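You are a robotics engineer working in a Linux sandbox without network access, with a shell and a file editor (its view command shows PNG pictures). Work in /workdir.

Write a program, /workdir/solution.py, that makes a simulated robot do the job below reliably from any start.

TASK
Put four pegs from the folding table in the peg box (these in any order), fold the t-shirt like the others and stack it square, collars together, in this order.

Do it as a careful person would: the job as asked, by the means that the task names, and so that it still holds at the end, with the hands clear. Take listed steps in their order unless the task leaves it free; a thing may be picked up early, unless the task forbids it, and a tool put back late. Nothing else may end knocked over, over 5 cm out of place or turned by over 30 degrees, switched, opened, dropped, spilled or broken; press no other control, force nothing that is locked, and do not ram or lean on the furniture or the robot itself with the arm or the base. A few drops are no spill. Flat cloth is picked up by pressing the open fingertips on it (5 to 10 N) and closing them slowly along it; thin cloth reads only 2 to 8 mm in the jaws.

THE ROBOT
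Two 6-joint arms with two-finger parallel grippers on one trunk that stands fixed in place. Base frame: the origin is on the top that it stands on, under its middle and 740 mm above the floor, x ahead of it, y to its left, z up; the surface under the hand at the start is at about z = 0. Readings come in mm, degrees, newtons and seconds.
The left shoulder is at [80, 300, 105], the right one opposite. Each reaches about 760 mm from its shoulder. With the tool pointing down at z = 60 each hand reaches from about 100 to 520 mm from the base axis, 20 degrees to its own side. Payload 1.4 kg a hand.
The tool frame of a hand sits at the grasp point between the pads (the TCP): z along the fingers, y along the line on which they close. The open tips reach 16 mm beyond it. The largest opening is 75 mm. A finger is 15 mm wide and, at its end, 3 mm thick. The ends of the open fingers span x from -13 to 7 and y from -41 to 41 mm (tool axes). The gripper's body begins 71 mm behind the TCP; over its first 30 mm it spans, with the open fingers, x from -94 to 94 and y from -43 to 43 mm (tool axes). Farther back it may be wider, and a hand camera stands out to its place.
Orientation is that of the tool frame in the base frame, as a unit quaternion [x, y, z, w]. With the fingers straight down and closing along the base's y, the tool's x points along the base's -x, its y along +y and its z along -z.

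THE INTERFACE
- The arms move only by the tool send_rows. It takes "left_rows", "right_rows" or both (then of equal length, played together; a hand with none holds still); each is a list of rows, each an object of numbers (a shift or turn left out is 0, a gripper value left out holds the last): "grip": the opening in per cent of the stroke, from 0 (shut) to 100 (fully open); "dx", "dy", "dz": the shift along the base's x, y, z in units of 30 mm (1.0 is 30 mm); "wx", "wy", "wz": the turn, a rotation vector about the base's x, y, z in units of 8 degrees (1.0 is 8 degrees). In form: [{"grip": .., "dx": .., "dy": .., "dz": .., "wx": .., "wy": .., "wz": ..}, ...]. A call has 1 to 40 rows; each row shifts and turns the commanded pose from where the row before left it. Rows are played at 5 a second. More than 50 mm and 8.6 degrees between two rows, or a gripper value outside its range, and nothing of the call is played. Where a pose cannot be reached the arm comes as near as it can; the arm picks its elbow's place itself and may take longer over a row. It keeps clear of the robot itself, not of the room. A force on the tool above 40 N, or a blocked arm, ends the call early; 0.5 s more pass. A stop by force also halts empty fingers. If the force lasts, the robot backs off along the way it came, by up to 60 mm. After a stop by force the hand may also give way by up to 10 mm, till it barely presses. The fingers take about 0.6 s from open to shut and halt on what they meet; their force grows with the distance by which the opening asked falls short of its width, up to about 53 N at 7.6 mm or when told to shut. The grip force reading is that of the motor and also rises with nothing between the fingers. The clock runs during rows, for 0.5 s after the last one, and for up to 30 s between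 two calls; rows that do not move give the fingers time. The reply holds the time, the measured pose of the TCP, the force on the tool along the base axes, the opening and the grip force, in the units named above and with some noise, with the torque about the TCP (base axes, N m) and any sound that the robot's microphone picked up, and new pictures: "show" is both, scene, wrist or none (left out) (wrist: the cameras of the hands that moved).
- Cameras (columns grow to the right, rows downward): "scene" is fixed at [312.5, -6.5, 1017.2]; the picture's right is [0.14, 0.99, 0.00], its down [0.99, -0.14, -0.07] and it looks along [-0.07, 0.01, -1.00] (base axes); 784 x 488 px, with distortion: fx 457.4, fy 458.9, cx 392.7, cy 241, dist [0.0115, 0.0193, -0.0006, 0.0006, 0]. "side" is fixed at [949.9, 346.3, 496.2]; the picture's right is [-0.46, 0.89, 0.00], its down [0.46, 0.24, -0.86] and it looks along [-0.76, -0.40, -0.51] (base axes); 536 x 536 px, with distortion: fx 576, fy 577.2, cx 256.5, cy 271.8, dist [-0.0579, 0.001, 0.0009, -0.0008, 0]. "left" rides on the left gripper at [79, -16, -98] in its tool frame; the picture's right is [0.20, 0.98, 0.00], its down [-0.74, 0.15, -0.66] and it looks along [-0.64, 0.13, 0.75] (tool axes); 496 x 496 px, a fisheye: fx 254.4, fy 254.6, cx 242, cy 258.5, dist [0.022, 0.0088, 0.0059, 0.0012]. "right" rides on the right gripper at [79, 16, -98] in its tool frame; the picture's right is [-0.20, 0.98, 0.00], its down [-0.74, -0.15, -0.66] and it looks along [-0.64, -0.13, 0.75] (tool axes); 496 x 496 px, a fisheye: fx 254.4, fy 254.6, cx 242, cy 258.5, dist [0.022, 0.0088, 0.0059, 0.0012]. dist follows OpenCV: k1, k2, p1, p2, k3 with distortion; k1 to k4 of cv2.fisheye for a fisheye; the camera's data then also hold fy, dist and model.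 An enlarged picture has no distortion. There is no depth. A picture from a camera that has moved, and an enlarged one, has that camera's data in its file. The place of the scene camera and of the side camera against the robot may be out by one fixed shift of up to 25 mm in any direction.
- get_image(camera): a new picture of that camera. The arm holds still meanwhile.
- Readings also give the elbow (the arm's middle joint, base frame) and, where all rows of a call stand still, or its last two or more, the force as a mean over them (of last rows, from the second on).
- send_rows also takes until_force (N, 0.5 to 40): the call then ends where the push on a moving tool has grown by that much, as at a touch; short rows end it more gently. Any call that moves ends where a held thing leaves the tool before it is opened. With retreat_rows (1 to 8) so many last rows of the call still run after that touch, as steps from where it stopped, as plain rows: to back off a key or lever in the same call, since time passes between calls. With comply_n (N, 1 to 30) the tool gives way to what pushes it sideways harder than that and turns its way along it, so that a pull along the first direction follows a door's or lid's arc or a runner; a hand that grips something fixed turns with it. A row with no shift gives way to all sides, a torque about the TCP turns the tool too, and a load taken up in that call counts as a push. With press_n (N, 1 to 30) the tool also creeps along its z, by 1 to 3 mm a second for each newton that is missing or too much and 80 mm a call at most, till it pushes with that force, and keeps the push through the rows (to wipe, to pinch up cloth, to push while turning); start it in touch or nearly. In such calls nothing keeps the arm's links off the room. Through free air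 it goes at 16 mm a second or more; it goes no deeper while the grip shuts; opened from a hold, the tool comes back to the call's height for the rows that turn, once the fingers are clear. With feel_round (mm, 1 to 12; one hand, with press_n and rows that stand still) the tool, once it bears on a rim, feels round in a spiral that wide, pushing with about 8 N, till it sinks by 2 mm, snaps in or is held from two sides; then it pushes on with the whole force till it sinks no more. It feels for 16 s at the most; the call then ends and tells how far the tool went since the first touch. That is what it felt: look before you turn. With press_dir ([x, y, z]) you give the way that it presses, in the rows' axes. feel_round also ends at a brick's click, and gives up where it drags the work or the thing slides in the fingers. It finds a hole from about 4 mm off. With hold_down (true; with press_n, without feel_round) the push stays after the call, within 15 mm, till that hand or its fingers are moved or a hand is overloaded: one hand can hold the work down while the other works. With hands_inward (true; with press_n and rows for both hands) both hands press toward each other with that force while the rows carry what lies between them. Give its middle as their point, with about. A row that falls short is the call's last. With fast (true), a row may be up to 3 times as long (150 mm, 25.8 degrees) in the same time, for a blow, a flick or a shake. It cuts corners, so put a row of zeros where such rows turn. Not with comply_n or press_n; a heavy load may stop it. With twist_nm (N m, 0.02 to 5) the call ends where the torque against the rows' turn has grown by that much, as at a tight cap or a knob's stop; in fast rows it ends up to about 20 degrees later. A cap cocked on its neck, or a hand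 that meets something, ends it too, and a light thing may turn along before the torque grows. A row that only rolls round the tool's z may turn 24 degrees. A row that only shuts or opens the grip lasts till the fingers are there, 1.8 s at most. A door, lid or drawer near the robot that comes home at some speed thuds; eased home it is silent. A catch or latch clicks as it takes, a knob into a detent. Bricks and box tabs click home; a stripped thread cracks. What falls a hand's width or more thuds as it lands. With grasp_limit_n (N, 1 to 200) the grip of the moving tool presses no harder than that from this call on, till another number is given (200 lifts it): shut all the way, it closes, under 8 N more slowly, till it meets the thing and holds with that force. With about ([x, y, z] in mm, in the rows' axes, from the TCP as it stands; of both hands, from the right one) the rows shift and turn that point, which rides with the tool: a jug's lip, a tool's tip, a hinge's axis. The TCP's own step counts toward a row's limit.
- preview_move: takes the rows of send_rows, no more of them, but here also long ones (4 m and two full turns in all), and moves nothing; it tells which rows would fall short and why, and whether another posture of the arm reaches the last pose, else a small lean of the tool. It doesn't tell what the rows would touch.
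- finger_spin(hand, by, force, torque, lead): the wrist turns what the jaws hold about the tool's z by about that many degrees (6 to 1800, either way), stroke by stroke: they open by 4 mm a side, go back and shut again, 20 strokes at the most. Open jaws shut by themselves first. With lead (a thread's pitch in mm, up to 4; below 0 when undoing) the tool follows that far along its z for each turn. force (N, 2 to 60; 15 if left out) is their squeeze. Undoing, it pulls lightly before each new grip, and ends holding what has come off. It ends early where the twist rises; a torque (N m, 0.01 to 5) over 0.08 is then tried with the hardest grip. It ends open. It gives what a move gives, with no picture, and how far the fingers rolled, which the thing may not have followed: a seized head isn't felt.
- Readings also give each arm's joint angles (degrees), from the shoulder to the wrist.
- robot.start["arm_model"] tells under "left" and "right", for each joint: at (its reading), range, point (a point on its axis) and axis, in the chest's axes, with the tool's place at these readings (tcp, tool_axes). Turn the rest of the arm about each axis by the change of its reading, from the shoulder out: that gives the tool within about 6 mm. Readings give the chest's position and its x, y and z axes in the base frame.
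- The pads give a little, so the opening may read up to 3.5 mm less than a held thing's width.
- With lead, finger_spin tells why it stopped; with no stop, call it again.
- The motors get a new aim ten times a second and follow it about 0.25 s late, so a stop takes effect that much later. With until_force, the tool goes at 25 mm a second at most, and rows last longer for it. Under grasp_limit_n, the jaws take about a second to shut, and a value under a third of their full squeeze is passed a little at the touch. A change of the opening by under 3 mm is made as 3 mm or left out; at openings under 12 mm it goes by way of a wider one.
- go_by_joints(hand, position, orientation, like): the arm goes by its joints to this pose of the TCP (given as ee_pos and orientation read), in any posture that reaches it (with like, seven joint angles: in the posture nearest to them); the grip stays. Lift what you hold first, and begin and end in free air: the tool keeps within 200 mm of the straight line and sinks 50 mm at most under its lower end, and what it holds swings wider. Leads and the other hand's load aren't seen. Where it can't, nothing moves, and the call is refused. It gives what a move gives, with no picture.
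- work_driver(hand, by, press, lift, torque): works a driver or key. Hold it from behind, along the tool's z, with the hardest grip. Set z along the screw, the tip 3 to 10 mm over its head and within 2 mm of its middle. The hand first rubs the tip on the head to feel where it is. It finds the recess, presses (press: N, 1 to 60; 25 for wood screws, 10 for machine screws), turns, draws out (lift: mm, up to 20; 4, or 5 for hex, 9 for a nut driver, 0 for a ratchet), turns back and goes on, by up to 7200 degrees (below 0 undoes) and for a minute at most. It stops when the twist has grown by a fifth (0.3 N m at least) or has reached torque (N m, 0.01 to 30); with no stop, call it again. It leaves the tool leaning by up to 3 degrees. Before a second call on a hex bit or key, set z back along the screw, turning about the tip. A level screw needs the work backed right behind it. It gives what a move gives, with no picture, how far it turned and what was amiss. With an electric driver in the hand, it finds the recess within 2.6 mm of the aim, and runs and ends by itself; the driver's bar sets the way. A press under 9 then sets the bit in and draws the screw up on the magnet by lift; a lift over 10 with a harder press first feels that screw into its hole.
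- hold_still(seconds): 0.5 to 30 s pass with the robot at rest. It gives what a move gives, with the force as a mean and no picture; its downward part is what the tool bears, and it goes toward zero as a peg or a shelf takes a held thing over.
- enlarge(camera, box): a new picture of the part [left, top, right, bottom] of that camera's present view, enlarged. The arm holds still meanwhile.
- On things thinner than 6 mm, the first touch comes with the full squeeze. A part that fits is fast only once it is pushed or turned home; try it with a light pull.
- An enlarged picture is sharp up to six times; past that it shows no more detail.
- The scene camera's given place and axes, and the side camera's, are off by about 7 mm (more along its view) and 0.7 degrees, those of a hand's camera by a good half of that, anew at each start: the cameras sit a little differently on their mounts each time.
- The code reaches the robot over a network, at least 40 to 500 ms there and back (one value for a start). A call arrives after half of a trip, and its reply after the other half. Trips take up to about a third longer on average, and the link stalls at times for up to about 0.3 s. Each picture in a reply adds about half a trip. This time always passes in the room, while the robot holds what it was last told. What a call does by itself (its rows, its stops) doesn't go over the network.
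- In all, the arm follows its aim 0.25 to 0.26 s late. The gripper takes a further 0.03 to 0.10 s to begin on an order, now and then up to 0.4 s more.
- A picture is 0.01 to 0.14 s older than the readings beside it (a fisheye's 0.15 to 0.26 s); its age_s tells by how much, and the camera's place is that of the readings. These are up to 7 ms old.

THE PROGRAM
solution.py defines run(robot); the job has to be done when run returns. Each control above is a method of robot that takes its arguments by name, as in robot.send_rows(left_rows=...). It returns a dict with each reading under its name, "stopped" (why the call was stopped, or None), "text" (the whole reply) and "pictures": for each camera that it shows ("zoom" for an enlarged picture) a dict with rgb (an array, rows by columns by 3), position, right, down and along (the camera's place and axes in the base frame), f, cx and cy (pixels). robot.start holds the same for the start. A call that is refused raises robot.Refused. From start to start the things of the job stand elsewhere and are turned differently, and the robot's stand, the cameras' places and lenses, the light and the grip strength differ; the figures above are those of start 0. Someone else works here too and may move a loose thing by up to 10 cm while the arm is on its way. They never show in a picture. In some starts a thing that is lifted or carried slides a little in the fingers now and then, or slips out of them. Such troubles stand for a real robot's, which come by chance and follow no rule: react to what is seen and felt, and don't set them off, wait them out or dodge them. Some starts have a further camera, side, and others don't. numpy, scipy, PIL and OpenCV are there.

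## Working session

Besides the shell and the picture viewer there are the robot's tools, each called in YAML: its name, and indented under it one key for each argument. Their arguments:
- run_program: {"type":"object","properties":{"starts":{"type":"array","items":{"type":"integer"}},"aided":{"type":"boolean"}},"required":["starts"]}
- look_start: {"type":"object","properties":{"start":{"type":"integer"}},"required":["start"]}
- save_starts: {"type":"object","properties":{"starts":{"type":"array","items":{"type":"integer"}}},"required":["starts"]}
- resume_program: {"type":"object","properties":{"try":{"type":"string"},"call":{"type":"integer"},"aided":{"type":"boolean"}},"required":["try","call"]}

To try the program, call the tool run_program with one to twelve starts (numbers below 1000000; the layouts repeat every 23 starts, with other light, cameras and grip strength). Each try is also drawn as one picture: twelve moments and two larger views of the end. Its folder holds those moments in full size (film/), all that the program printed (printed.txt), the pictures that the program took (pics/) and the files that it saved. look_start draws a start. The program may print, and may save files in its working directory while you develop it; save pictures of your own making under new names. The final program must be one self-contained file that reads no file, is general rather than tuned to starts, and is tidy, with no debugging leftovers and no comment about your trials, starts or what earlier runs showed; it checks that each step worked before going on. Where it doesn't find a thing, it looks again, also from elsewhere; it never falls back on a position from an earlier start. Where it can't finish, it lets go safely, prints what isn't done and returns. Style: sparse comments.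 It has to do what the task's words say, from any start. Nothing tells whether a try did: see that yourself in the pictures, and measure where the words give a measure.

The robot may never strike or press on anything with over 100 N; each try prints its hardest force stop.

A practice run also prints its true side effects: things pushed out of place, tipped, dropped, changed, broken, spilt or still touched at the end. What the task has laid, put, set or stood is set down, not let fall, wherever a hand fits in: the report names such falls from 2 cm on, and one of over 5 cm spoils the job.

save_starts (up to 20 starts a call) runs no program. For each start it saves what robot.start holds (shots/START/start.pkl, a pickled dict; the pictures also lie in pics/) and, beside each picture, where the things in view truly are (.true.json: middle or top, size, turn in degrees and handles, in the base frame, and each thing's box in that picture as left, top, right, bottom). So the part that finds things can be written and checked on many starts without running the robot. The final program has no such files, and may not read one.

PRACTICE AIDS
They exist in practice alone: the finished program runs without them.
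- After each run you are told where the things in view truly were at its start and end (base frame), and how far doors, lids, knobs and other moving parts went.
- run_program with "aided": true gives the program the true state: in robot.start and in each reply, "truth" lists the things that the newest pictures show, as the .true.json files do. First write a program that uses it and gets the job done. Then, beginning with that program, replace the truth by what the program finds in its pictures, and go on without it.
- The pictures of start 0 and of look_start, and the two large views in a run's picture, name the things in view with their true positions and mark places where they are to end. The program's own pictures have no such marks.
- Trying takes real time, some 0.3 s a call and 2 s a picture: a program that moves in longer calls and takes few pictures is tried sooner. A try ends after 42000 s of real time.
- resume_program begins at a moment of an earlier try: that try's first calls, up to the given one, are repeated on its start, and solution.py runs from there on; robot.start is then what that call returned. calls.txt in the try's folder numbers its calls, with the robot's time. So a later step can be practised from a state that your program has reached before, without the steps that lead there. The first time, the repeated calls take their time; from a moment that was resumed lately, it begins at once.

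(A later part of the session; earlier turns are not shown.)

run_program:
  starts: [92,93,95,96,98,99,100,105,106,110,112,113]
  aided: true

```text
start 92: the program ran to its end; ended at 676 s after 346 calls; force stops 0; side effects: none; picture: runs/019_start92/film.png
truly, at the start (base frame, mm): peg middle [189.0, 29.0, 8.0], turned 142.0 degrees; peg box inside top [347.0, -200.0, 5.0], turned 114.0 degrees; peg middle [554.0, -69.0, 8.0], turned -40.0 degrees; peg middle [578.0, 158.0, 8.0], turned -72.0 degrees; peg middle [144.0, -233.0, 8.0], turned -85.0 degrees; blue t-shirt middle [329.0, 135.0, 32.0], its own corners (two of the hem, then the upper outer ends) [[345.0, 146.0, 21.0], [324.0, 149.0, 1.0], [315.0, 74.0, 1.0], [295.0, 238.0, 7.0]], the middle of its top edge [266.0, 134.0, 1.0], 19% lying open; folded yellow t-shirt middle [452.0, 347.0, 31.0], turned 84.0 degrees; folded red t-shirt middle [442.0, 361.0, 10.0], turned 81.0 degrees; peg box middle [347.0, -200.0, 20.0], turned 114.0 degrees
truly, at the end (base frame, mm): peg middle [332.0, -203.0, 13.0], turned 115.0 degrees; peg box inside top [351.0, -198.0, 5.0], turned 114.0 degrees; peg middle [366.0, -187.0, 13.0], turned -64.0 degrees; peg middle [343.0, -185.0, 29.0], turned 163.0 degrees; peg middle [359.0, -218.0, 29.0], turned -23.0 degrees; blue t-shirt middle [457.0, 348.0, 54.0], its own corners (two of the hem, then the upper outer ends) [[393.0, 301.0, 48.0], [400.0, 393.0, 52.0], [415.0, 356.0, 52.0], [453.0, 290.0, 56.0]], the middle of its top edge [336.0, 357.0, 32.0], 29% lying open; folded red t-shirt middle [435.0, 354.0, 10.0], turned 84.0 degrees; folded yellow t-shirt middle [458.0, 349.0, 31.0], turned 86.0 degrees
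Done.

start 93: the program ran to its end; ended at 1130 s after 520 calls; force stops 2, the hardest at 49 N; side effects: tee pile was pushed out of place; picture: runs/019_start93/film.png
truly, at the start (base frame, mm): peg middle [186.0, -4.0, 8.0], turned -70.0 degrees; peg box inside top [407.0, -224.0, 5.0], turned 155.0 degrees; peg middle [537.0, -288.0, 8.0], turned -113.0 degrees; peg middle [237.0, -40.0, 8.0], turned -87.0 degrees; peg middle [274.0, 111.0, 8.0], turned 100.0 degrees; blue t-shirt middle [443.0, 140.0, 32.0], its own corners (two of the hem, then the upper outer ends) [[461.0, 147.0, 21.0], [441.0, 154.0, 1.0], [420.0, 81.0, 1.0], [427.0, 246.0, 7.0]], the middle of its top edge [381.0, 148.0, 1.0], 19% lying open; folded yellow t-shirt middle [358.0, 371.0, 31.0], turned 69.0 degrees; peg box middle [407.0, -224.0, 20.0], turned 155.0 degrees; folded red t-shirt middle [352.0, 378.0, 10.0], turned 66.0 degrees
truly, at the end (base frame, mm): peg middle [397.0, -233.0, 13.0], turned 161.0 degrees; peg box inside top [404.0, -218.0, 5.0], turned 156.0 degrees; peg middle [413.0, -196.0, 13.0], turned 152.0 degrees; peg middle [387.0, -211.0, 29.0], turned -157.0 degrees; peg middle [417.0, -225.0, 29.0], turned 29.0 degrees; blue t-shirt middle [522.0, 94.0, 43.0], its own corners (two of the hem, then the upper outer ends) [[462.0, 123.0, 26.0], [519.0, 162.0, 18.0], [482.0, 112.0, 40.0], [502.0, 146.0, 25.0]], the middle of its top edge [441.0, 176.0, 2.0], 30% lying open
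Not done: putting the pile back (the pile is not back in its place)

start 95: the program ran to its end; ended at 842 s after 387 calls; force stops 0; side effects: none; picture: runs/019_start95/film.png
truly, at the start (base frame, mm): peg middle [48.0, -126.0, 8.0], turned -125.0 degrees; peg box inside top [529.0, -313.0, 5.0], turned 118.0 degrees; peg middle [446.0, -174.0, 8.0], turned 176.0 degrees; peg middle [359.0, -321.0, 8.0], turned -109.0 degrees; peg middle [598.0, 89.0, 8.0], turned -99.0 degrees; blue t-shirt middle [323.0, 28.0, 32.0], its own corners (two of the hem, then the upper outer ends) [[342.0, 33.0, 21.0], [323.0, 42.0, 1.0], [294.0, -28.0, 1.0], [318.0, 135.0, 7.0]], the middle of its top edge [262.0, 42.0, 1.0], 19% lying open; folded yellow t-shirt middle [361.0, 296.0, 31.0], turned 74.0 degrees; folded red t-shirt middle [354.0, 307.0, 10.0], turned 72.0 degrees; peg box middle [529.0, -313.0, 20.0], turned 118.0 degrees
truly, at the end (base frame, mm): peg middle [512.0, -316.0, 13.0], turned 118.0 degrees; peg box inside top [530.0, -306.0, 5.0], turned 119.0 degrees; peg middle [550.0, -298.0, 13.0], turned -61.0 degrees; peg middle [524.0, -291.0, 29.0], turned 172.0 degrees; peg middle [551.0, -320.0, 29.0], turned 158.0 degrees; blue t-shirt middle [363.0, 311.0, 55.0], its own corners (two of the hem, then the upper outer ends) [[262.0, 317.0, 49.0], [332.0, 358.0, 49.0], [352.0, 328.0, 53.0], [308.0, 258.0, 50.0]], the middle of its top edge [252.0, 338.0, 44.0], 28% lying open; folded yellow t-shirt middle [355.0, 301.0, 31.0], turned 73.0 degrees; folded red t-shirt middle [345.0, 309.0, 10.0], turned 71.0 degrees
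Done.

start 96: the program ran to its end; ended at 695 s after 314 calls; force stops 2, the hardest at 40 N; side effects: none; picture: runs/019_start96/film.png
truly, at the start (base frame, mm): peg middle [287.0, -275.0, 8.0], turned 127.0 degrees; peg box inside top [248.0, 8.0, 5.0], turned 121.0 degrees; peg middle [490.0, -218.0, 8.0], turned -20.0 degrees; peg middle [422.0, 99.0, 8.0], turned -76.0 degrees; peg middle [391.0, -265.0, 8.0], turned -149.0 degrees; blue t-shirt middle [465.0, -107.0, 33.0], its own corners (two of the hem, then the upper outer ends) [[474.0, -125.0, 21.0], [479.0, -104.0, 1.0], [405.0, -90.0, 1.0], [569.0, -79.0, 7.0]], the middle of its top edge [467.0, -44.0, 1.0], 20% lying open; peg box middle [248.0, 8.0, 20.0], turned 121.0 degrees; folded yellow t-shirt middle [681.0, -121.0, 31.0], turned -20.0 degrees; folded red t-shirt middle [689.0, -115.0, 10.0], turned -23.0 degrees
truly, at the end (base frame, mm): peg middle [235.0, 2.0, 13.0], turned -58.0 degrees; peg box inside top [256.0, 13.0, 5.0], turned 122.0 degrees; peg middle [273.0, 24.0, 13.0], turned -60.0 degrees; peg middle [250.0, 32.0, 29.0], turned 176.0 degrees; peg middle [263.0, -3.0, 29.0], turned -11.0 degrees; blue t-shirt middle [669.0, -131.0, 56.0], its own corners (two of the hem, then the upper outer ends) [[645.0, -59.0, 57.0], [718.0, -82.0, 54.0], [641.0, -86.0, 69.0], [719.0, -100.0, 52.0]], the middle of its top edge [704.0, -34.0, 22.0], 25% lying open
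Done.

start 98: the program ran to its end; ended at 733 s after 360 calls; force stops 0; side effects: none; picture: runs/019_start98/film.png
truly, at the start (base frame, mm): peg middle [481.0, -453.0, 8.0], turned -8.0 degrees; peg box inside top [330.0, -231.0, 5.0], turned -18.0 degrees; peg middle [535.0, -223.0, 8.0], turned -99.0 degrees; peg middle [570.0, -400.0, 8.0], turned -8.0 degrees; peg middle [287.0, -455.0, 8.0], turned 75.0 degrees; blue t-shirt middle [365.0, -1.0, 32.0], its own corners (two of the hem, then the upper outer ends) [[385.0, 1.0, 21.0], [367.0, 14.0, 1.0], [327.0, -51.0, 1.0], [377.0, 106.0, 7.0]], the middle of its top edge [307.0, 24.0, 1.0], 20% lying open; folded yellow t-shirt middle [395.0, 228.0, 31.0], turned 97.0 degrees; folded red t-shirt middle [381.0, 230.0, 10.0], turned 94.0 degrees; peg box middle [330.0, -231.0, 20.0], turned -18.0 degrees
truly, at the end (base frame, mm): peg middle [322.0, -245.0, 13.0], turned -19.0 degrees; peg box inside top [326.0, -224.0, 5.0], turned -18.0 degrees; peg middle [334.0, -206.0, 13.0], turned 163.0 degrees; peg middle [311.0, -217.0, 29.0], turned 38.0 degrees; peg middle [347.0, -225.0, 29.0], turned 30.0 degrees; blue t-shirt middle [427.0, -131.0, 21.0], its own corners (two of the hem, then the upper outer ends) [[372.0, 19.0, 18.0], [410.0, -8.0, 3.0], [392.0, -152.0, 34.0], [416.0, -161.0, 1.0]], the middle of its top edge [415.0, -244.0, 18.0], 30% lying open
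Not done: t-shirt (time)

start 99: the program ran to its end; ended at 680 s after 332 calls; force stops 0; side effects: none; picture: runs/019_start99/film.png
truly, at the start (base frame, mm): peg middle [214.0, -38.0, 8.0], turned -163.0 degrees; peg box inside top [325.0, -224.0, 5.0], turned -10.0 degrees; peg middle [546.0, 54.0, 8.0], turned -114.0 degrees; peg middle [175.0, -221.0, 8.0], turned 77.0 degrees; peg middle [485.0, -95.0, 8.0], turned -164.0 degrees; blue t-shirt middle [358.0, 107.0, 32.0], its own corners (two of the hem, then the upper outer ends) [[374.0, 118.0, 21.0], [353.0, 120.0, 1.0], [347.0, 45.0, 1.0], [319.0, 207.0, 7.0]], the middle of its top edge [296.0, 101.0, 1.0], 20% lying open; peg box middle [325.0, -224.0, 20.0], turned -10.0 degrees; folded yellow t-shirt middle [416.0, 447.0, 31.0], turned 90.0 degrees; folded red t-shirt middle [405.0, 455.0, 10.0], turned 88.0 degrees
truly, at the end (base frame, mm): peg middle [311.0, -230.0, 13.0], turned -7.0 degrees; peg box inside top [319.0, -215.0, 5.0], turned -10.0 degrees; peg middle [317.0, -193.0, 13.0], turned 170.0 degrees; peg middle [302.0, -210.0, 29.0], turned -142.0 degrees; peg middle [335.0, -225.0, 29.0], turned -137.0 degrees; blue t-shirt middle [448.0, 435.0, 55.0], its own corners (two of the hem, then the upper outer ends) [[395.0, 382.0, 61.0], [382.0, 469.0, 60.0], [428.0, 431.0, 47.0], [372.0, 400.0, 44.0]], the middle of its top edge [349.0, 461.0, 29.0], 27% lying open; folded red t-shirt middle [432.0, 454.0, 10.0], turned 83.0 degrees; folded yellow t-shirt middle [468.0, 447.0, 31.0], turned 91.0 degrees
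Done.

start 100: the program ran to its end; ended at 952 s after 425 calls; force stops 2, the hardest at 40 N; side effects: tee pile was pushed out of place; picture: runs/019_start100/film.png
truly, at the start (base frame, mm): peg middle [180.0, -117.0, 8.0], turned -127.0 degrees; peg box inside top [182.0, 40.0, 5.0], turned 23.0 degrees; peg middle [229.0, 241.0, 8.0], turned -106.0 degrees; peg middle [304.0, -251.0, 8.0], turned -21.0 degrees; peg middle [537.0, -281.0, 8.0], turned -81.0 degrees; blue t-shirt middle [489.0, -122.0, 32.0], its own corners (two of the hem, then the upper outer ends) [[498.0, -139.0, 21.0], [502.0, -118.0, 1.0], [427.0, -108.0, 1.0], [591.0, -90.0, 7.0]], the middle of its top edge [487.0, -60.0, 1.0], 19% lying open; peg box middle [182.0, 40.0, 20.0], turned 23.0 degrees; folded yellow t-shirt middle [710.0, -77.0, 31.0], turned -30.0 degrees; folded red t-shirt middle [717.0, -73.0, 10.0], turned -33.0 degrees
truly, at the end (base frame, mm): peg middle [180.0, 57.0, 13.0], turned -157.0 degrees; peg box inside top [183.0, 39.0, 5.0], turned 23.0 degrees; peg middle [190.0, 21.0, 13.0], turned -156.0 degrees; peg middle [198.0, 44.0, 29.0], turned 71.0 degrees; peg middle [167.0, 33.0, 29.0], turned -108.0 degrees; blue t-shirt middle [618.0, 13.0, 35.0], its own corners (two of the hem, then the upper outer ends) [[604.0, 73.0, 10.0], [652.0, 62.0, 13.0], [596.0, 66.0, 33.0], [644.0, 57.0, 33.0]], the middle of its top edge [660.0, 91.0, 2.0], 24% lying open
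Not done: putting the pile back (the pile is not back in its place)

start 105: the program ran to its end; ended at 813 s after 430 calls; force stops 0; side effects: tee pile was pushed out of place; picture: runs/019_start105/film.png
truly, at the start (base frame, mm): peg middle [561.0, 28.0, 8.0], turned -163.0 degrees; peg box inside top [453.0, -420.0, 5.0], turned 73.0 degrees; peg middle [218.0, -246.0, 8.0], turned 29.0 degrees; peg middle [251.0, -353.0, 8.0], turned -21.0 degrees; peg middle [149.0, -409.0, 8.0], turned 160.0 degrees; blue t-shirt middle [420.0, -86.0, 32.0], its own corners (two of the hem, then the upper outer ends) [[438.0, -80.0, 21.0], [419.0, -72.0, 1.0], [393.0, -143.0, 1.0], [410.0, 20.0, 7.0]], the middle of its top edge [358.0, -74.0, 1.0], 20% lying open; folded yellow t-shirt middle [367.0, 257.0, 31.0], turned 86.0 degrees; folded red t-shirt middle [357.0, 269.0, 10.0], turned 83.0 degrees; peg box middle [453.0, -420.0, 20.0], turned 73.0 degrees
truly, at the end (base frame, mm): peg middle [411.0, -431.0, 13.0], turned -107.0 degrees; peg box inside top [450.0, -428.0, 5.0], turned 73.0 degrees; peg middle [465.0, -430.0, 13.0], turned 72.0 degrees; peg middle [452.0, -403.0, 25.0], turned 132.0 degrees; peg middle [437.0, -457.0, 29.0], turned 126.0 degrees; blue t-shirt middle [404.0, 234.0, 53.0], its own corners (two of the hem, then the upper outer ends) [[329.0, 238.0, 50.0], [345.0, 288.0, 57.0], [411.0, 232.0, 64.0], [400.0, 237.0, 47.0]], the middle of its top edge [297.0, 267.0, 15.0], 29% lying open; peg box middle [450.0, -428.0, 20.0], turned 73.0 degrees
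Done.

start 106: the program ran to its end; ended at 947 s after 405 calls; force stops 0; side effects: none; picture: runs/019_start106/film.png
truly, at the start (base frame, mm): peg middle [550.0, 110.0, 8.0], turned -112.0 degrees; peg box inside top [519.0, -107.0, 5.0], turned -68.0 degrees; peg middle [521.0, -303.0, 8.0], turned -6.0 degrees; peg middle [371.0, -141.0, 8.0], turned -62.0 degrees; peg middle [501.0, 262.0, 8.0], turned 74.0 degrees; blue t-shirt middle [372.0, 74.0, 32.0], its own corners (two of the hem, then the upper outer ends) [[391.0, 81.0, 21.0], [370.0, 88.0, 1.0], [349.0, 15.0, 1.0], [355.0, 180.0, 7.0]], the middle of its top edge [310.0, 82.0, 1.0], 19% lying open; folded yellow t-shirt middle [387.0, 453.0, 31.0], turned 106.0 degrees; folded red t-shirt middle [374.0, 452.0, 10.0], turned 104.0 degrees; peg box middle [519.0, -107.0, 20.0], turned -68.0 degrees
truly, at the end (base frame, mm): peg middle [503.0, -116.0, 13.0], turned -68.0 degrees; peg box inside top [517.0, -108.0, 5.0], turned -68.0 degrees; peg middle [539.0, -104.0, 13.0], turned -67.0 degrees; peg middle [513.0, -93.0, 29.0], turned 156.0 degrees; peg middle [532.0, -127.0, 29.0], turned -28.0 degrees; blue t-shirt middle [295.0, 20.0, 32.0], its own corners (two of the hem, then the upper outer ends) [[360.0, 70.0, 2.0], [290.0, 21.0, 1.0], [315.0, -8.0, 47.0], [350.0, -25.0, 6.0]], the middle of its top edge [273.0, -14.0, 27.0], 17% lying open; folded red t-shirt middle [359.0, 425.0, 10.0], turned 105.0 degrees; folded yellow t-shirt middle [386.0, 439.0, 31.0], turned 109.0 degrees
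Not done: t-shirt (time)

start 110: the program ran to its end; ended at 690 s after 296 calls; force stops 1, the hardest at 40 N; side effects: none; picture: runs/019_start110/film.png
truly, at the start (base frame, mm): peg middle [258.0, -232.0, 8.0], turned -55.0 degrees; peg box inside top [398.0, -243.0, 5.0], turned 11.0 degrees; peg middle [179.0, -170.0, 8.0], turned -61.0 degrees; peg middle [447.0, 170.0, 8.0], turned -54.0 degrees; peg middle [418.0, -62.0, 8.0], turned -117.0 degrees; blue t-shirt middle [267.0, 164.0, 32.0], its own corners (two of the hem, then the upper outer ends) [[279.0, 179.0, 21.0], [258.0, 176.0, 1.0], [274.0, 102.0, 1.0], [202.0, 250.0, 7.0]], the middle of its top edge [208.0, 142.0, 1.0], 20% lying open; peg box middle [398.0, -243.0, 20.0], turned 11.0 degrees; folded yellow t-shirt middle [314.0, 374.0, 31.0], turned 92.0 degrees; folded red t-shirt middle [302.0, 381.0, 10.0], turned 90.0 degrees
truly, at the end (base frame, mm): peg middle [404.0, -267.0, 13.0], turned 12.0 degrees; peg box inside top [394.0, -245.0, 5.0], turned 11.0 degrees; peg middle [397.0, -229.0, 13.0], turned -168.0 degrees; peg middle [380.0, -249.0, 29.0], turned -122.0 degrees; peg middle [415.0, -239.0, 29.0], turned 59.0 degrees; blue t-shirt middle [326.0, 360.0, 53.0], its own corners (two of the hem, then the upper outer ends) [[262.0, 323.0, 55.0], [263.0, 392.0, 49.0], [281.0, 350.0, 53.0], [256.0, 356.0, 53.0]], the middle of its top edge [211.0, 361.0, 30.0], 31% lying open; folded yellow t-shirt middle [331.0, 366.0, 31.0], turned 92.0 degrees; folded red t-shirt middle [309.0, 367.0, 10.0], turned 89.0 degrees
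Done.

start 112: the program ran to its end; ended at 876 s after 371 calls; force stops 1, the hardest at 40 N; side effects: tee pile was pushed out of place; picture: runs/019_start112/film.png
truly, at the start (base frame, mm): peg middle [172.0, -129.0, 8.0], turned 119.0 degrees; peg box inside top [385.0, -177.0, 5.0], turned -160.0 degrees; peg middle [151.0, -249.0, 8.0], turned 154.0 degrees; peg middle [436.0, -35.0, 8.0], turned -152.0 degrees; peg middle [481.0, 128.0, 8.0], turned -119.0 degrees; blue t-shirt middle [264.0, 95.0, 32.0], its own corners (two of the hem, then the upper outer ends) [[281.0, 104.0, 21.0], [260.0, 108.0, 1.0], [250.0, 33.0, 1.0], [232.0, 197.0, 7.0]], the middle of its top edge [202.0, 94.0, 1.0], 19% lying open; folded yellow t-shirt middle [363.0, 375.0, 31.0], turned 79.0 degrees; folded red t-shirt middle [355.0, 389.0, 10.0], turned 77.0 degrees; peg box middle [385.0, -177.0, 20.0], turned -160.0 degrees
truly, at the end (base frame, mm): peg middle [381.0, -162.0, 13.0], turned -158.0 degrees; peg box inside top [386.0, -177.0, 5.0], turned -160.0 degrees; peg middle [397.0, -199.0, 13.0], turned 23.0 degrees; peg middle [405.0, -173.0, 29.0], turned -106.0 degrees; peg middle [367.0, -172.0, 29.0], turned -136.0 degrees; blue t-shirt middle [424.0, 93.0, 43.0], its own corners (two of the hem, then the upper outer ends) [[371.0, 60.0, 41.0], [405.0, 145.0, 32.0], [385.0, 95.0, 28.0], [349.0, 85.0, 1.0]], the middle of its top edge [317.0, 155.0, 2.0], 31% lying open
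Not done: putting the pile back (the pile is not back in its place)

start 113: the program ran to its end; ended at 816 s after 355 calls; force stops 0; side effects: none; picture: runs/019_start113/film.png
truly, at the start (base frame, mm): peg middle [49.0, -122.0, 8.0], turned 69.0 degrees; peg box inside top [464.0, -279.0, 5.0], turned -151.0 degrees; peg middle [605.0, -342.0, 8.0], turned 108.0 degrees; peg middle [278.0, -205.0, 8.0], turned 60.0 degrees; peg middle [299.0, -89.0, 8.0], turned -47.0 degrees; blue t-shirt middle [418.0, 51.0, 32.0], its own corners (two of the hem, then the upper outer ends) [[437.0, 53.0, 21.0], [420.0, 66.0, 1.0], [380.0, 1.0, 1.0], [430.0, 158.0, 7.0]], the middle of its top edge [360.0, 76.0, 1.0], 19% lying open; folded yellow t-shirt middle [469.0, 274.0, 31.0], turned 111.0 degrees; folded red t-shirt middle [456.0, 276.0, 10.0], turned 108.0 degrees; peg box middle [464.0, -279.0, 20.0], turned -151.0 degrees
truly, at the end (base frame, mm): peg middle [468.0, -298.0, 13.0], turned 28.0 degrees; peg box inside top [465.0, -280.0, 5.0], turned -151.0 degrees; peg middle [459.0, -262.0, 13.0], turned 30.0 degrees; peg middle [450.0, -286.0, 29.0], turned -99.0 degrees; peg middle [469.0, -273.0, 29.0], turned 81.0 degrees; blue t-shirt middle [481.0, 264.0, 51.0], its own corners (two of the hem, then the upper outer ends) [[422.0, 233.0, 55.0], [399.0, 286.0, 47.0], [471.0, 262.0, 47.0], [454.0, 196.0, 51.0]], the middle of its top edge [374.0, 249.0, 5.0], 29% lying open
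Not done: t-shirt (the t-shirt does not lie square on the pile)
```

resume_program:
  try: "018_start73"
  call: 6
  aided: true

```text
start 73: the program ran to its end; ended at 13 s after 0 calls; force stops 0; side effects: none; picture: runs/020_start73/film.png
truly, at the start (base frame, mm): peg middle [287.0, -275.0, 8.0], turned 127.0 degrees; peg box inside top [248.0, 8.0, 5.0], turned 121.0 degrees; peg middle [490.0, -218.0, 8.0], turned -20.0 degrees; peg middle [422.0, 99.0, 8.0], turned -76.0 degrees; peg middle [391.0, -265.0, 8.0], turned -149.0 degrees; blue t-shirt middle [465.0, -107.0, 33.0], its own corners (two of the hem, then the upper outer ends) [[474.0, -125.0, 21.0], [479.0, -104.0, 1.0], [405.0, -90.0, 1.0], [569.0, -79.0, 7.0]], the middle of its top edge [467.0, -44.0, 1.0], 20% lying open; peg box middle [248.0, 8.0, 20.0], turned 121.0 degrees; folded yellow t-shirt middle [681.0, -121.0, 31.0], turned -20.0 degrees; folded red t-shirt middle [689.0, -115.0, 10.0], turned -23.0 degrees
truly, at the end (base frame, mm): peg middle [287.0, -275.0, 8.0], turned 127.0 degrees; peg box inside top [248.0, 8.0, 5.0], turned 121.0 degrees; peg middle [490.0, -218.0, 8.0], turned -20.0 degrees; peg middle [422.0, 99.0, 8.0], turned -76.0 degrees; peg middle [391.0, -265.0, 8.0], turned -149.0 degrees; blue t-shirt middle [465.0, -107.0, 33.0], its own corners (two of the hem, then the upper outer ends) [[474.0, -125.0, 21.0], [479.0, -104.0, 1.0], [405.0, -90.0, 1.0], [569.0, -79.0, 7.0]], the middle of its top edge [467.0, -44.0, 1.0], 20% lying open; peg box middle [248.0, 8.0, 20.0], turned 121.0 degrees; folded yellow t-shirt middle [681.0, -121.0, 31.0], turned -20.0 degrees; folded red t-shirt middle [689.0, -115.0, 10.0],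 turned -23.0 degrees
09:54:22
```

```bash
cd /workdir; ls; ls runs | tail -15; wc -l src/*.py; cat src/j_stack.py
```

```text
__pycache__
build.sh
old
pics
runs
shots
sim
solution.py
src
src_009
src_010
src_011
src_015
src_016
src_017
src_018
src_019
start0
tmp
018_start88
018_start90
019_start100
019_start105
019_start106
019_start110
019_start112
019_start113
019_start92
019_start93
019_start95
019_start96
019_start98
019_start99
020_start73
   262 src/a_kin.py
   212 src/b_rig.py
   208 src/c_view.py
   147 src/d_things.py
    75 src/devlog.py
   314 src/e_pegs.py
    37 src/exp10.py
    23 src/exp11.py
    12 src/exp12.py
    14 src/exp5.py
    51 src/exp6.py
    62 src/exp7.py
    59 src/exp8.py
    33 src/exp9.py
   129 src/f_shirt.py
   358 src/g_cloth.py
   109 src/h_fold.py
   215 src/i_pile.py
   130 src/j_stack.py
    27 src/z_run.py
  2477 total


class Stacker(Folder):
    """Brings the folded shirt onto the pile."""

    def __init__(self, bench):
        super().__init__(bench)
        self.pile = Pile(bench)

    def clear_space(self):
        """Pushes the pile aside where it leaves too little room to spread the shirt."""
        pile = self.pile
        pile.locate()
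        pile.home = pile.rest = pile.frame
        options = []
        for shift in (0, 50, 75, 100, 125):
            centre = pile.home.origin + (0, math.copysign(shift, pile.home.origin[1]))
            if shift == 0 or pile.room(np.array(complex(*centre)), np.array(pile.home.head)) > 12:
                options.append((self.choose_frame((centre, *self.bench.pile[1:]))[0] + 120 * (shift > 0) + shift, shift, centre))
        _, shift, centre = min(options)
        if shift:
            pile.rest = Frame(centre, pile.home.head)
            pile.note_cloth(grown(self.see(20.0), 4))
            pile.slide_to(pile.rest)
            pile.rest = pile.frame
        self.frame = self.laid = self.choose_frame(self.bench.pile)[1]

    def set_down(self, hand):
        """With the pile in the working space, the shirt is left as a heap next to the trunk."""
        if self.pile.lies_at(self.pile.rest):
            return super().set_down(hand)
        here = self.rig.aim[hand]
        self.rig.move({hand: [raised(here, max(here[2], 130)), self.over(hand, (here[:2] + self.frame(100, 0)) / 2, 450),
                              self.over(hand, self.frame(100, 0), 520), self.over(hand, self.frame(100, 0), 70)]}, 260)
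        self.let_go([hand])

    def station(self, hand, w, source, frame, z):
        """The waypoint that has a hand's fingertips, which pinched at w, at a height when the packet has moved from source to frame."""
        arm = self.rig.arms[hand]
        fit = arm.within(raised(moved(w, (source.origin, source.head), (frame.origin, frame.head)), z + 8))
        return arm.within(raised(fit - np.r_[10 * attitude(fit)[:2, 2], 0, 0, 0, 0], z + tip_drop(fit, 4)))

    def transfer(self, mask, packet, goal):
        """Draws the packet by its fold up onto the pile, steering so that its collar end trails into place."""
        source = packet.frame
        ends = np.array([source(-35, 0), goal(-35, 0)])
        tangents = dist(*ends) * np.array([source.axes[0], goal.axes[0]])
        tail = interpolate.CubicHermiteSpline((0, 1), ends, tangents)
        stations = [(Frame(tail(t) + 35 * unit(tail(t, 1)), heading(tail(t, 1))), PILE_TOP + rise)
                    for t, rise in ((0, -4), (0.03, 40), (0.25, 38), (0.45, 28), (0.65, 24), (0.9, 22), (1, 10))]

        def creep(w):
            return 14 * closing_way(w, -source.axes[0])

        def course(hand, w):
            held = w + np.r_[creep(w) + 15 * attitude(w)[:2, 2], 0, 0, 0, 0]
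            return [self.station(hand, held, source, *station) for station in stations]

        paths = self.choose(self.end_pinches(mask, source, 0, 16, 70), course)
        if paths is None:
            self.miss('the pile is out of reach')
        self.pinch(paths, {h: creep(path[1]) for h, path in paths.items()})
        self.carry({h: path[2:6] for h, path in paths.items()}, 120)  # dev
        snap(self)  # dev
        self.carry({h: path[6:] for h, path in paths.items()}, [120, 120, 80], rest=1)
        note('laid', {h: self.rig.pos(h) - p[-1][:3] for h, p in paths.items()})  # dev
        self.let_go(paths, dict.fromkeys(paths, 9 * goal.axes[0]))

    def misfit(self, packet):
        """How far the packet's edges lie from the pile's, at the worst corner."""
        corners = self.pile.frame.of(rectangle(packet.frame.origin, packet.frame.head, *packet.size))
        return np.abs(corners - rectangle(np.zeros(2), 0, self.pile.length, self.pile.width)).max()

    def lay_on_pile(self, head):
        pile = self.pile

        def fetch():
            mask = self.see(8.0)
            self.transfer(mask, Packet(mask, head), Frame(pile.frame(10, 0), pile.frame.head))

        self.insist(fetch)
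        packet = Packet(self.see(PILE_TOP + 6), pile.frame.head)
        note('on pile', pile.frame.of(packet.frame.origin), packet.frame.head - pile.frame.head, self.untidiness(packet), self.misfit(packet))  # dev
        record(self, 'on pile', pile.frame.origin)  # dev
        self.expect(max(self.untidiness(packet), self.misfit(packet) - 20) - 6, 'the t-shirt does not lie square on the pile')
        pile.load()

    def make_room(self):
        """Takes a spoilt shirt off the pile and pushes the pile away, so that the shirt can be spread again."""
        pile = self.pile
        for _ in range(4):
            mask = self.see(20.0)
            lying_on = grown(mask, -14) & filled(rectangle(pile.frame.origin, pile.frame.head, pile.length, pile.width))
            if lying_on.sum() < 20:
                break
            spot = min(GRID[lying_on], key=lambda p: dist(p, pile.frame.origin))
            for hand in sorted(HANDS, key=lambda h: self.rig.arms[h].span(spot)):
                paths = self.choose({hand: self.pinches(hand, spot, pile.frame.head, 0.1)})
                if paths:
                    with contextlib.suppress(Spoilt):
                        self.pinch(paths)
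                        self.set_down(hand)
                    break
        pile.note_cloth(grown(mask, 4))
        pile.locate()
        pile.slide_to(pile.rest)
        pile.rest = pile.frame

    def stack(self):
        pile = self.pile
        self.clear_space()
        for _ in range(7):
            try:
                mask, head = self.fold()
                pile.note_cloth(grown(mask, 4))
                pile.locate()
                if pile.slide(functools.partial(pile.out_of_line, Packet(mask, head).frame)) > 50:
                    raise Failed('the pile could not be brought within reach')
                return self.lay_on_pile(head)
            except (Spoilt, *MISREADINGS):
                note('SPOILT', repr(__import__('sys').exc_info()[1]))  # dev
                if not pile.lies_at(pile.rest):
                    self.make_room()
        raise Failed('the t-shirt could not be folded and stacked neatly')

    def inspect(self):
        packet = Packet(self.see(PILE_TOP + 6), self.pile.frame.head)
        note('inspect', self.untidiness(packet), self.misfit(packet))  # dev
        if max(self.untidiness(packet), self.misfit(packet) - 20) > 8:
            raise Failed('the t-shirt does not lie square on the pile')
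```

```bash
cd /workdir; cat src/z_run.py; cat src/devlog.py; cat src/exp12.py; cat tmp/v18c.py; cat tmp/pic.py; cat tmp/common.py
```

```text
def run(robot):
    rig = Rig(robot)
    bench = Bench(rig)
    undone = []

    def attempt(step, what):
        try:
            step()
            return True
        except (Failed, robot.Refused, *MISREADINGS) as trouble:
            note('FAILED', what, __import__('traceback').format_exc()[-700:])  # dev
            undone.append(f'{what} ({trouble})')
            with contextlib.suppress(robot.Refused):
                rig.put_down()
            return False

    if (attempt(bench.survey, 'pegs and t-shirt') and attempt(bench.stow_pegs, 'pegs and t-shirt')
            and attempt(bench.clear_box, 't-shirt')):
        stacker = Stacker(bench)
        stacked = attempt(stacker.stack, 't-shirt')
        if attempt(stacker.pile.go_home, 'putting the pile back') and stacked:
            attempt(stacker.inspect, 't-shirt')
    attempt(bench.restore_box, 'putting the box back')
    attempt(rig.park, 'moving the hands clear')
    print('Not done: ' + '; '.join(undone) if undone else 'Done.')


import pickle, time
_LOG = []
_F = []
def _fmt(x):
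    if isinstance(x, np.ndarray): return np.round(x, 1).tolist()
    if isinstance(x, (float, np.floating)): return round(float(x), 2)
    if isinstance(x, (list, tuple)): return [_fmt(y) for y in x]
    if isinstance(x, Frame): return _fmt([x.origin, x.head])
    if isinstance(x, dict): return {k: _fmt(y) for k, y in x.items()}
    return x
def note(*a):
    if not _F: _F.append(open('log.txt', 'w'))
    print(*(['mask'] if a[0] == 'mask' else [_fmt(x) for x in a]), file=_F[0], flush=True)
    if not str(a[0]).startswith('  #'): _LOG.append(('note', tuple(repr(x) if isinstance(x, (Exception, Frame)) else x for x in a), {}))
_call = Rig.call
_N = [0]
def _logged(self, name, **kw):
    t = time.time()
    r = _call(self, name, **kw)
    _N[0] += 1
    notes = [l[:170] for l in r['text'].split('\n') if not l.startswith(('left_', 'right_', 'chest', 'time', 'left joints', 'right joints', 'taken', 'stops so far'))]
    hands = [h for h in HANDS if h + '_rows' in kw and h + '_ee_pos' in r]
    st = ' '.join(f"{h[0]}{np.round(self.pos(h)).astype(int).tolist()} w{r[h+'_width']} F{np.round(r[h+'_ft_force']).astype(int).tolist()}" for h in hands)
    n = len(kw[hands[0] + '_rows']) if hands else kw.get('camera', '')
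    note(f"  #{_N[0]} t={r.get('time')} +{time.time()-t:.0f}s {name} {n} {st}", *notes)
    for x in r.get('truth') or []:
        if x['name'] == 'blue t-shirt' and name != 'preview_move' and r.get('pictures'): note('  # shirt', np.array(x['own_corners']).astype(int).tolist(), x['neck'], x['lies_open'])
    _LOG.append((name, kw, dict(r, call=_N[0], errors={h: self.arms[h].errors.copy() for h in HANDS}, scene_error=self.scene_error.copy(), aim={h: self.aim[h].copy() for h in HANDS},
                 reading={h: self.reading(h) for h in HANDS}, widths={h: self.width(h) for h in HANDS})))
    return r
Rig.call = _logged
def dump(robot):
    for e in _LOG:
        if e[0] in('get_image','enlarge'):
            e[2]['pictures']={k:dict(p,rgb=cv2.imencode('.jpg',np.ascontiguousarray(p['rgb']),[cv2.IMWRITE_JPEG_QUALITY,95,cv2.IMWRITE_JPEG_SAMPLING_FACTOR,cv2.IMWRITE_JPEG_SAMPLING_FACTOR_444])[1].tobytes()) for k,p in e[2]['pictures'].items()}
    L=[(e[0],{},e[2]) if e[0]=='preview_move' else e for e in _LOG]
    with open('log.pkl', 'wb') as f: pickle.dump((robot.start, L), f)

def truth_now():
    T={}
    for e in _LOG[::-1]:
        if e[0] in('get_image','enlarge'):
            for t in e[2].get('truth') or []: T.setdefault(t['name'],t)
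            break
    return T
def record(c,tag,p=None,radius=150):
    if p is not None: c.rig.peek(np.array(p,float),radius)
    note('TRUTH',tag,_N[0],[(n[:10],t['centre'],t.get('yaw')) for n,t in truth_now().items() if 'shirt' in n])
def snap(c):
    if 'side' in c.rig.robot.start['pictures']: c.rig.call('get_image',camera='side')
def checkpoint(c,tag):
    B=c.bench; rig=c.rig
    _LOG.append(('state',dict(tag=tag,call=_N[0],errors={h:rig.arms[h].errors for h in HANDS},scene_error=rig.scene_error,homes=rig.homes,limits=B.limits,pile=B.pile,box=B.box,box_home=B.box_home,
        home=(c.pile.home.origin,c.pile.home.head),rest=(c.pile.rest.origin,c.pile.rest.head),frame=(c.frame.origin,c.frame.head),stage=c.stage,held=c.held,aim=dict(rig.aim),sent=dict(rig.sent)),{}))
    note('CHECKPOINT',tag,_N[0],round(time.time()-_T0[0]))
_T0=[time.time()]
def _wrap(cls,name,after=None,before=None):
    f=getattr(cls,name)
    def g(self,*a,**k):
        if before: before(self)
        r=f(self,*a,**k)
        if after: after(self,r)
        return r
    setattr(cls,name,g)
def _limit(minutes):
    def check(c):
        if time.time()-_T0[0]>minutes*60: raise Failed('time')
    return check
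_wrap(Cloth,'spread',lambda c,r:checkpoint(c,'spread'))
_wrap(Folder,'fold_sides',lambda c,r:checkpoint(c,'strip'))
_wrap(Folder,'fold',lambda c,r:(checkpoint(c,'packet'),record(c,'packet')))
_wrap(Stacker,'lay_on_pile',lambda c,r:checkpoint(c,'stacked'),lambda c:checkpoint(c,'slid'))
_wrap(Pile,'locate',lambda P,r:note('TRUTH pile',P.frame,[(n[7],t['centre'],t['yaw']-90) for n,t in truth_now().items() if 'folded' in n]))

_wrap(Cloth,'open_further',before=_limit(125))
_wrap(Stacker,'clear_space',lambda c,r:checkpoint(c,'heap'))
_wrap(Stacker,'inspect',before=lambda c:(record(c,'final',c.pile.frame.origin),checkpoint(c,'final')))
_run=run
def run(robot):
    _T0[0]=time.time(); note('BEGIN',time.strftime('%H:%M:%S',time.gmtime()))
    if robot.start['time']>1: return print(time.strftime('%H:%M:%S',time.gmtime()))
    try: _run(robot); note('END',time.time()-_T0[0])
    except Exception as e:
        import traceback; note(traceback.format_exc()); print(repr(e)[:100])
    finally: dump(robot)
from cp import *
ims=[]
for s in (70,73,77,88):
    L=rl('018',s)[1]; row=[]
    for e in L:
        if e[0]=='note' and e[1][0]=='TRUTH' and e[1][1] in('packet','on pile','final'):
            k=e[1][2]; T=e[1][3]; c=[t[1] for t in T if t[0].startswith('blue')][0]
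            ks=[q for q,cam in calls('018',s) if q<=k]
            kk=ks[-1]
            if e[1][1]=='on pile': kk=[q for q,cam in calls('018',s) if q<=k and cam!='scene' and cam!='side'][-1]
            row.append(top('018',s,kk,(c[0]-165,c[0]+165,c[1]-165,c[1]+165),c[2]+4,1.1))
    ims+=row+[row[0]*0]*(5-len(row))
sheet(ims,5)
from lib import *
from v2 import view_of
import functools
@functools.lru_cache(4)
def rl(run,s): return runlog(run,s)
def entry(run,s,call): return next(e for e in rl(run,s)[1] if e[0]!='note' and e[2].get('call')==call)
def raw(run,s,call):
    e=entry(run,s,call); return label(next(iter(e[2]['pictures'].values()))['rgb'],f'{s}:{call}')
def top(run,s,call,box=(110,620,-280,280),z=4,res=1.0):
    e=entry(run,s,call); v=view_of(e[2],e[1]['camera']); X,Y=np.meshgrid(np.arange(box[1],box[0],-res),np.arange(box[3],box[2],-res),indexing='ij')
    im=cv2.remap(v.picture['rgb'],v.pixels(np.dstack([X,Y,X*0+z])).astype(np.float32),None,cv2.INTER_CUBIC)
    for t in e[2].get('truth') or []:
        if t['name']=='blue t-shirt':
            for p,c in zip(t['own_corners']+[t['neck']],((255,255,0),(255,160,0),(0,255,0),(0,255,255),(255,0,255))):
                q=(int((box[3]-p[1])/res),int((box[1]-p[0])/res)); cv2.circle(im,q,3,c,-1); cv2.putText(im,str(int(p[2])),(q[0]+5,q[1]),0,.4,c,1)
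    return label(im,f'{s}:{call}')
def calls(run,s,cam=None): return [(e[2]['call'],e[1]['camera']) for e in rl(run,s)[1] if e[0] in('get_image','enlarge') and (cam is None or e[1]['camera']==cam)]
import pickle,cv2,numpy as np,json
def load(s): return pickle.load(open(f'/workdir/shots/{s}/start.pkl','rb'))
def truth(s,c='scene'): return json.load(open(f'/workdir/shots/{s}/pics/000_{c}.true.json'))['things']
def project(cam,P):
    P=np.asarray(P,float); d=P-np.asarray(cam['position'])
    x=d@np.asarray(cam['right']); y=d@np.asarray(cam['down']); z=d@np.asarray(cam['along'])
    k=cam.get('dist'); fy=cam.get('fy',cam['f'])
    if cam.get('model')=='fisheye':
        r=np.hypot(x,y)+1e-9; t=np.arctan2(r,z); t2=t*t
        s=t*(1+t2*(k[0]+t2*(k[1]+t2*(k[2]+t2*k[3]))))/r; a=x*s; b=y*s
    else:
        z=np.maximum(z,1e-3); a=x/z; b=y/z
        if k is not None:
            r2=np.minimum(a*a+b*b,2); g=1+r2*(k[0]+r2*(k[1]+r2*k[4]))
            a,b=a*g+2*k[2]*a*b+k[3]*(r2+2*a*a), b*g+k[2]*(r2+2*b*b)+2*k[3]*a*b
    return np.stack([cam['f']*a+cam['cx'],fy*b+cam['cy']],-1)
def top(cam,z=0,x0=-100,x1=1000,y0=-700,y1=700,res=2.):
    xs=np.arange(x1,x0,-res); ys=np.arange(y1,y0,-res)
    X,Y=np.meshgrid(xs,ys,indexing='ij'); uv=project(cam,np.stack([X,Y,np.full_like(X,z)],-1)).astype(np.float32)
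    return cv2.remap(cam['rgb'],uv[...,0],uv[...,1],cv2.INTER_LINEAR)
class _Lazy(dict):
    def __getitem__(self,k):
        v=dict.__getitem__(self,k)
        return cv2.imdecode(np.frombuffer(v,np.uint8),1) if isinstance(v,bytes) else v
def runlog(run,s):
    st,L=pickle.load(open(f'/workdir/runs/{run}_start{s}/log.pkl','rb'))
    for e in L:
        if e[0] in('get_image','enlarge'): e[2]['pictures']={k:_Lazy(p) for k,p in e[2]['pictures'].items()}
    return st,L
def sheet(ims,cols,path='/workdir/tmp/a.png',h=None):
    h=h or ims[0].shape[0]; ims=[cv2.resize(i,(int(round(i.shape[1]*h/i.shape[0])),h),interpolation=cv2.INTER_AREA) for i in ims]
    rows=[np.hstack(ims[i:i+cols]) for i in range(0,len(ims),cols)]; w=max(r.shape[1] for r in rows)
    cv2.imwrite(path,np.vstack([np.pad(r,((0,0),(0,w-r.shape[1]),(0,0))) for r in rows])[:,:,::-1])
def label(im,t):
    im=np.ascontiguousarray(im).copy(); cv2.putText(im,str(t),(4,18),0,0.6,(255,255,0),2); return im
import os
for _f in ('a','b'):
    if os.path.exists(f'/workdir/tmp/{_f}.png'): os.remove(f'/workdir/tmp/{_f}.png')
```

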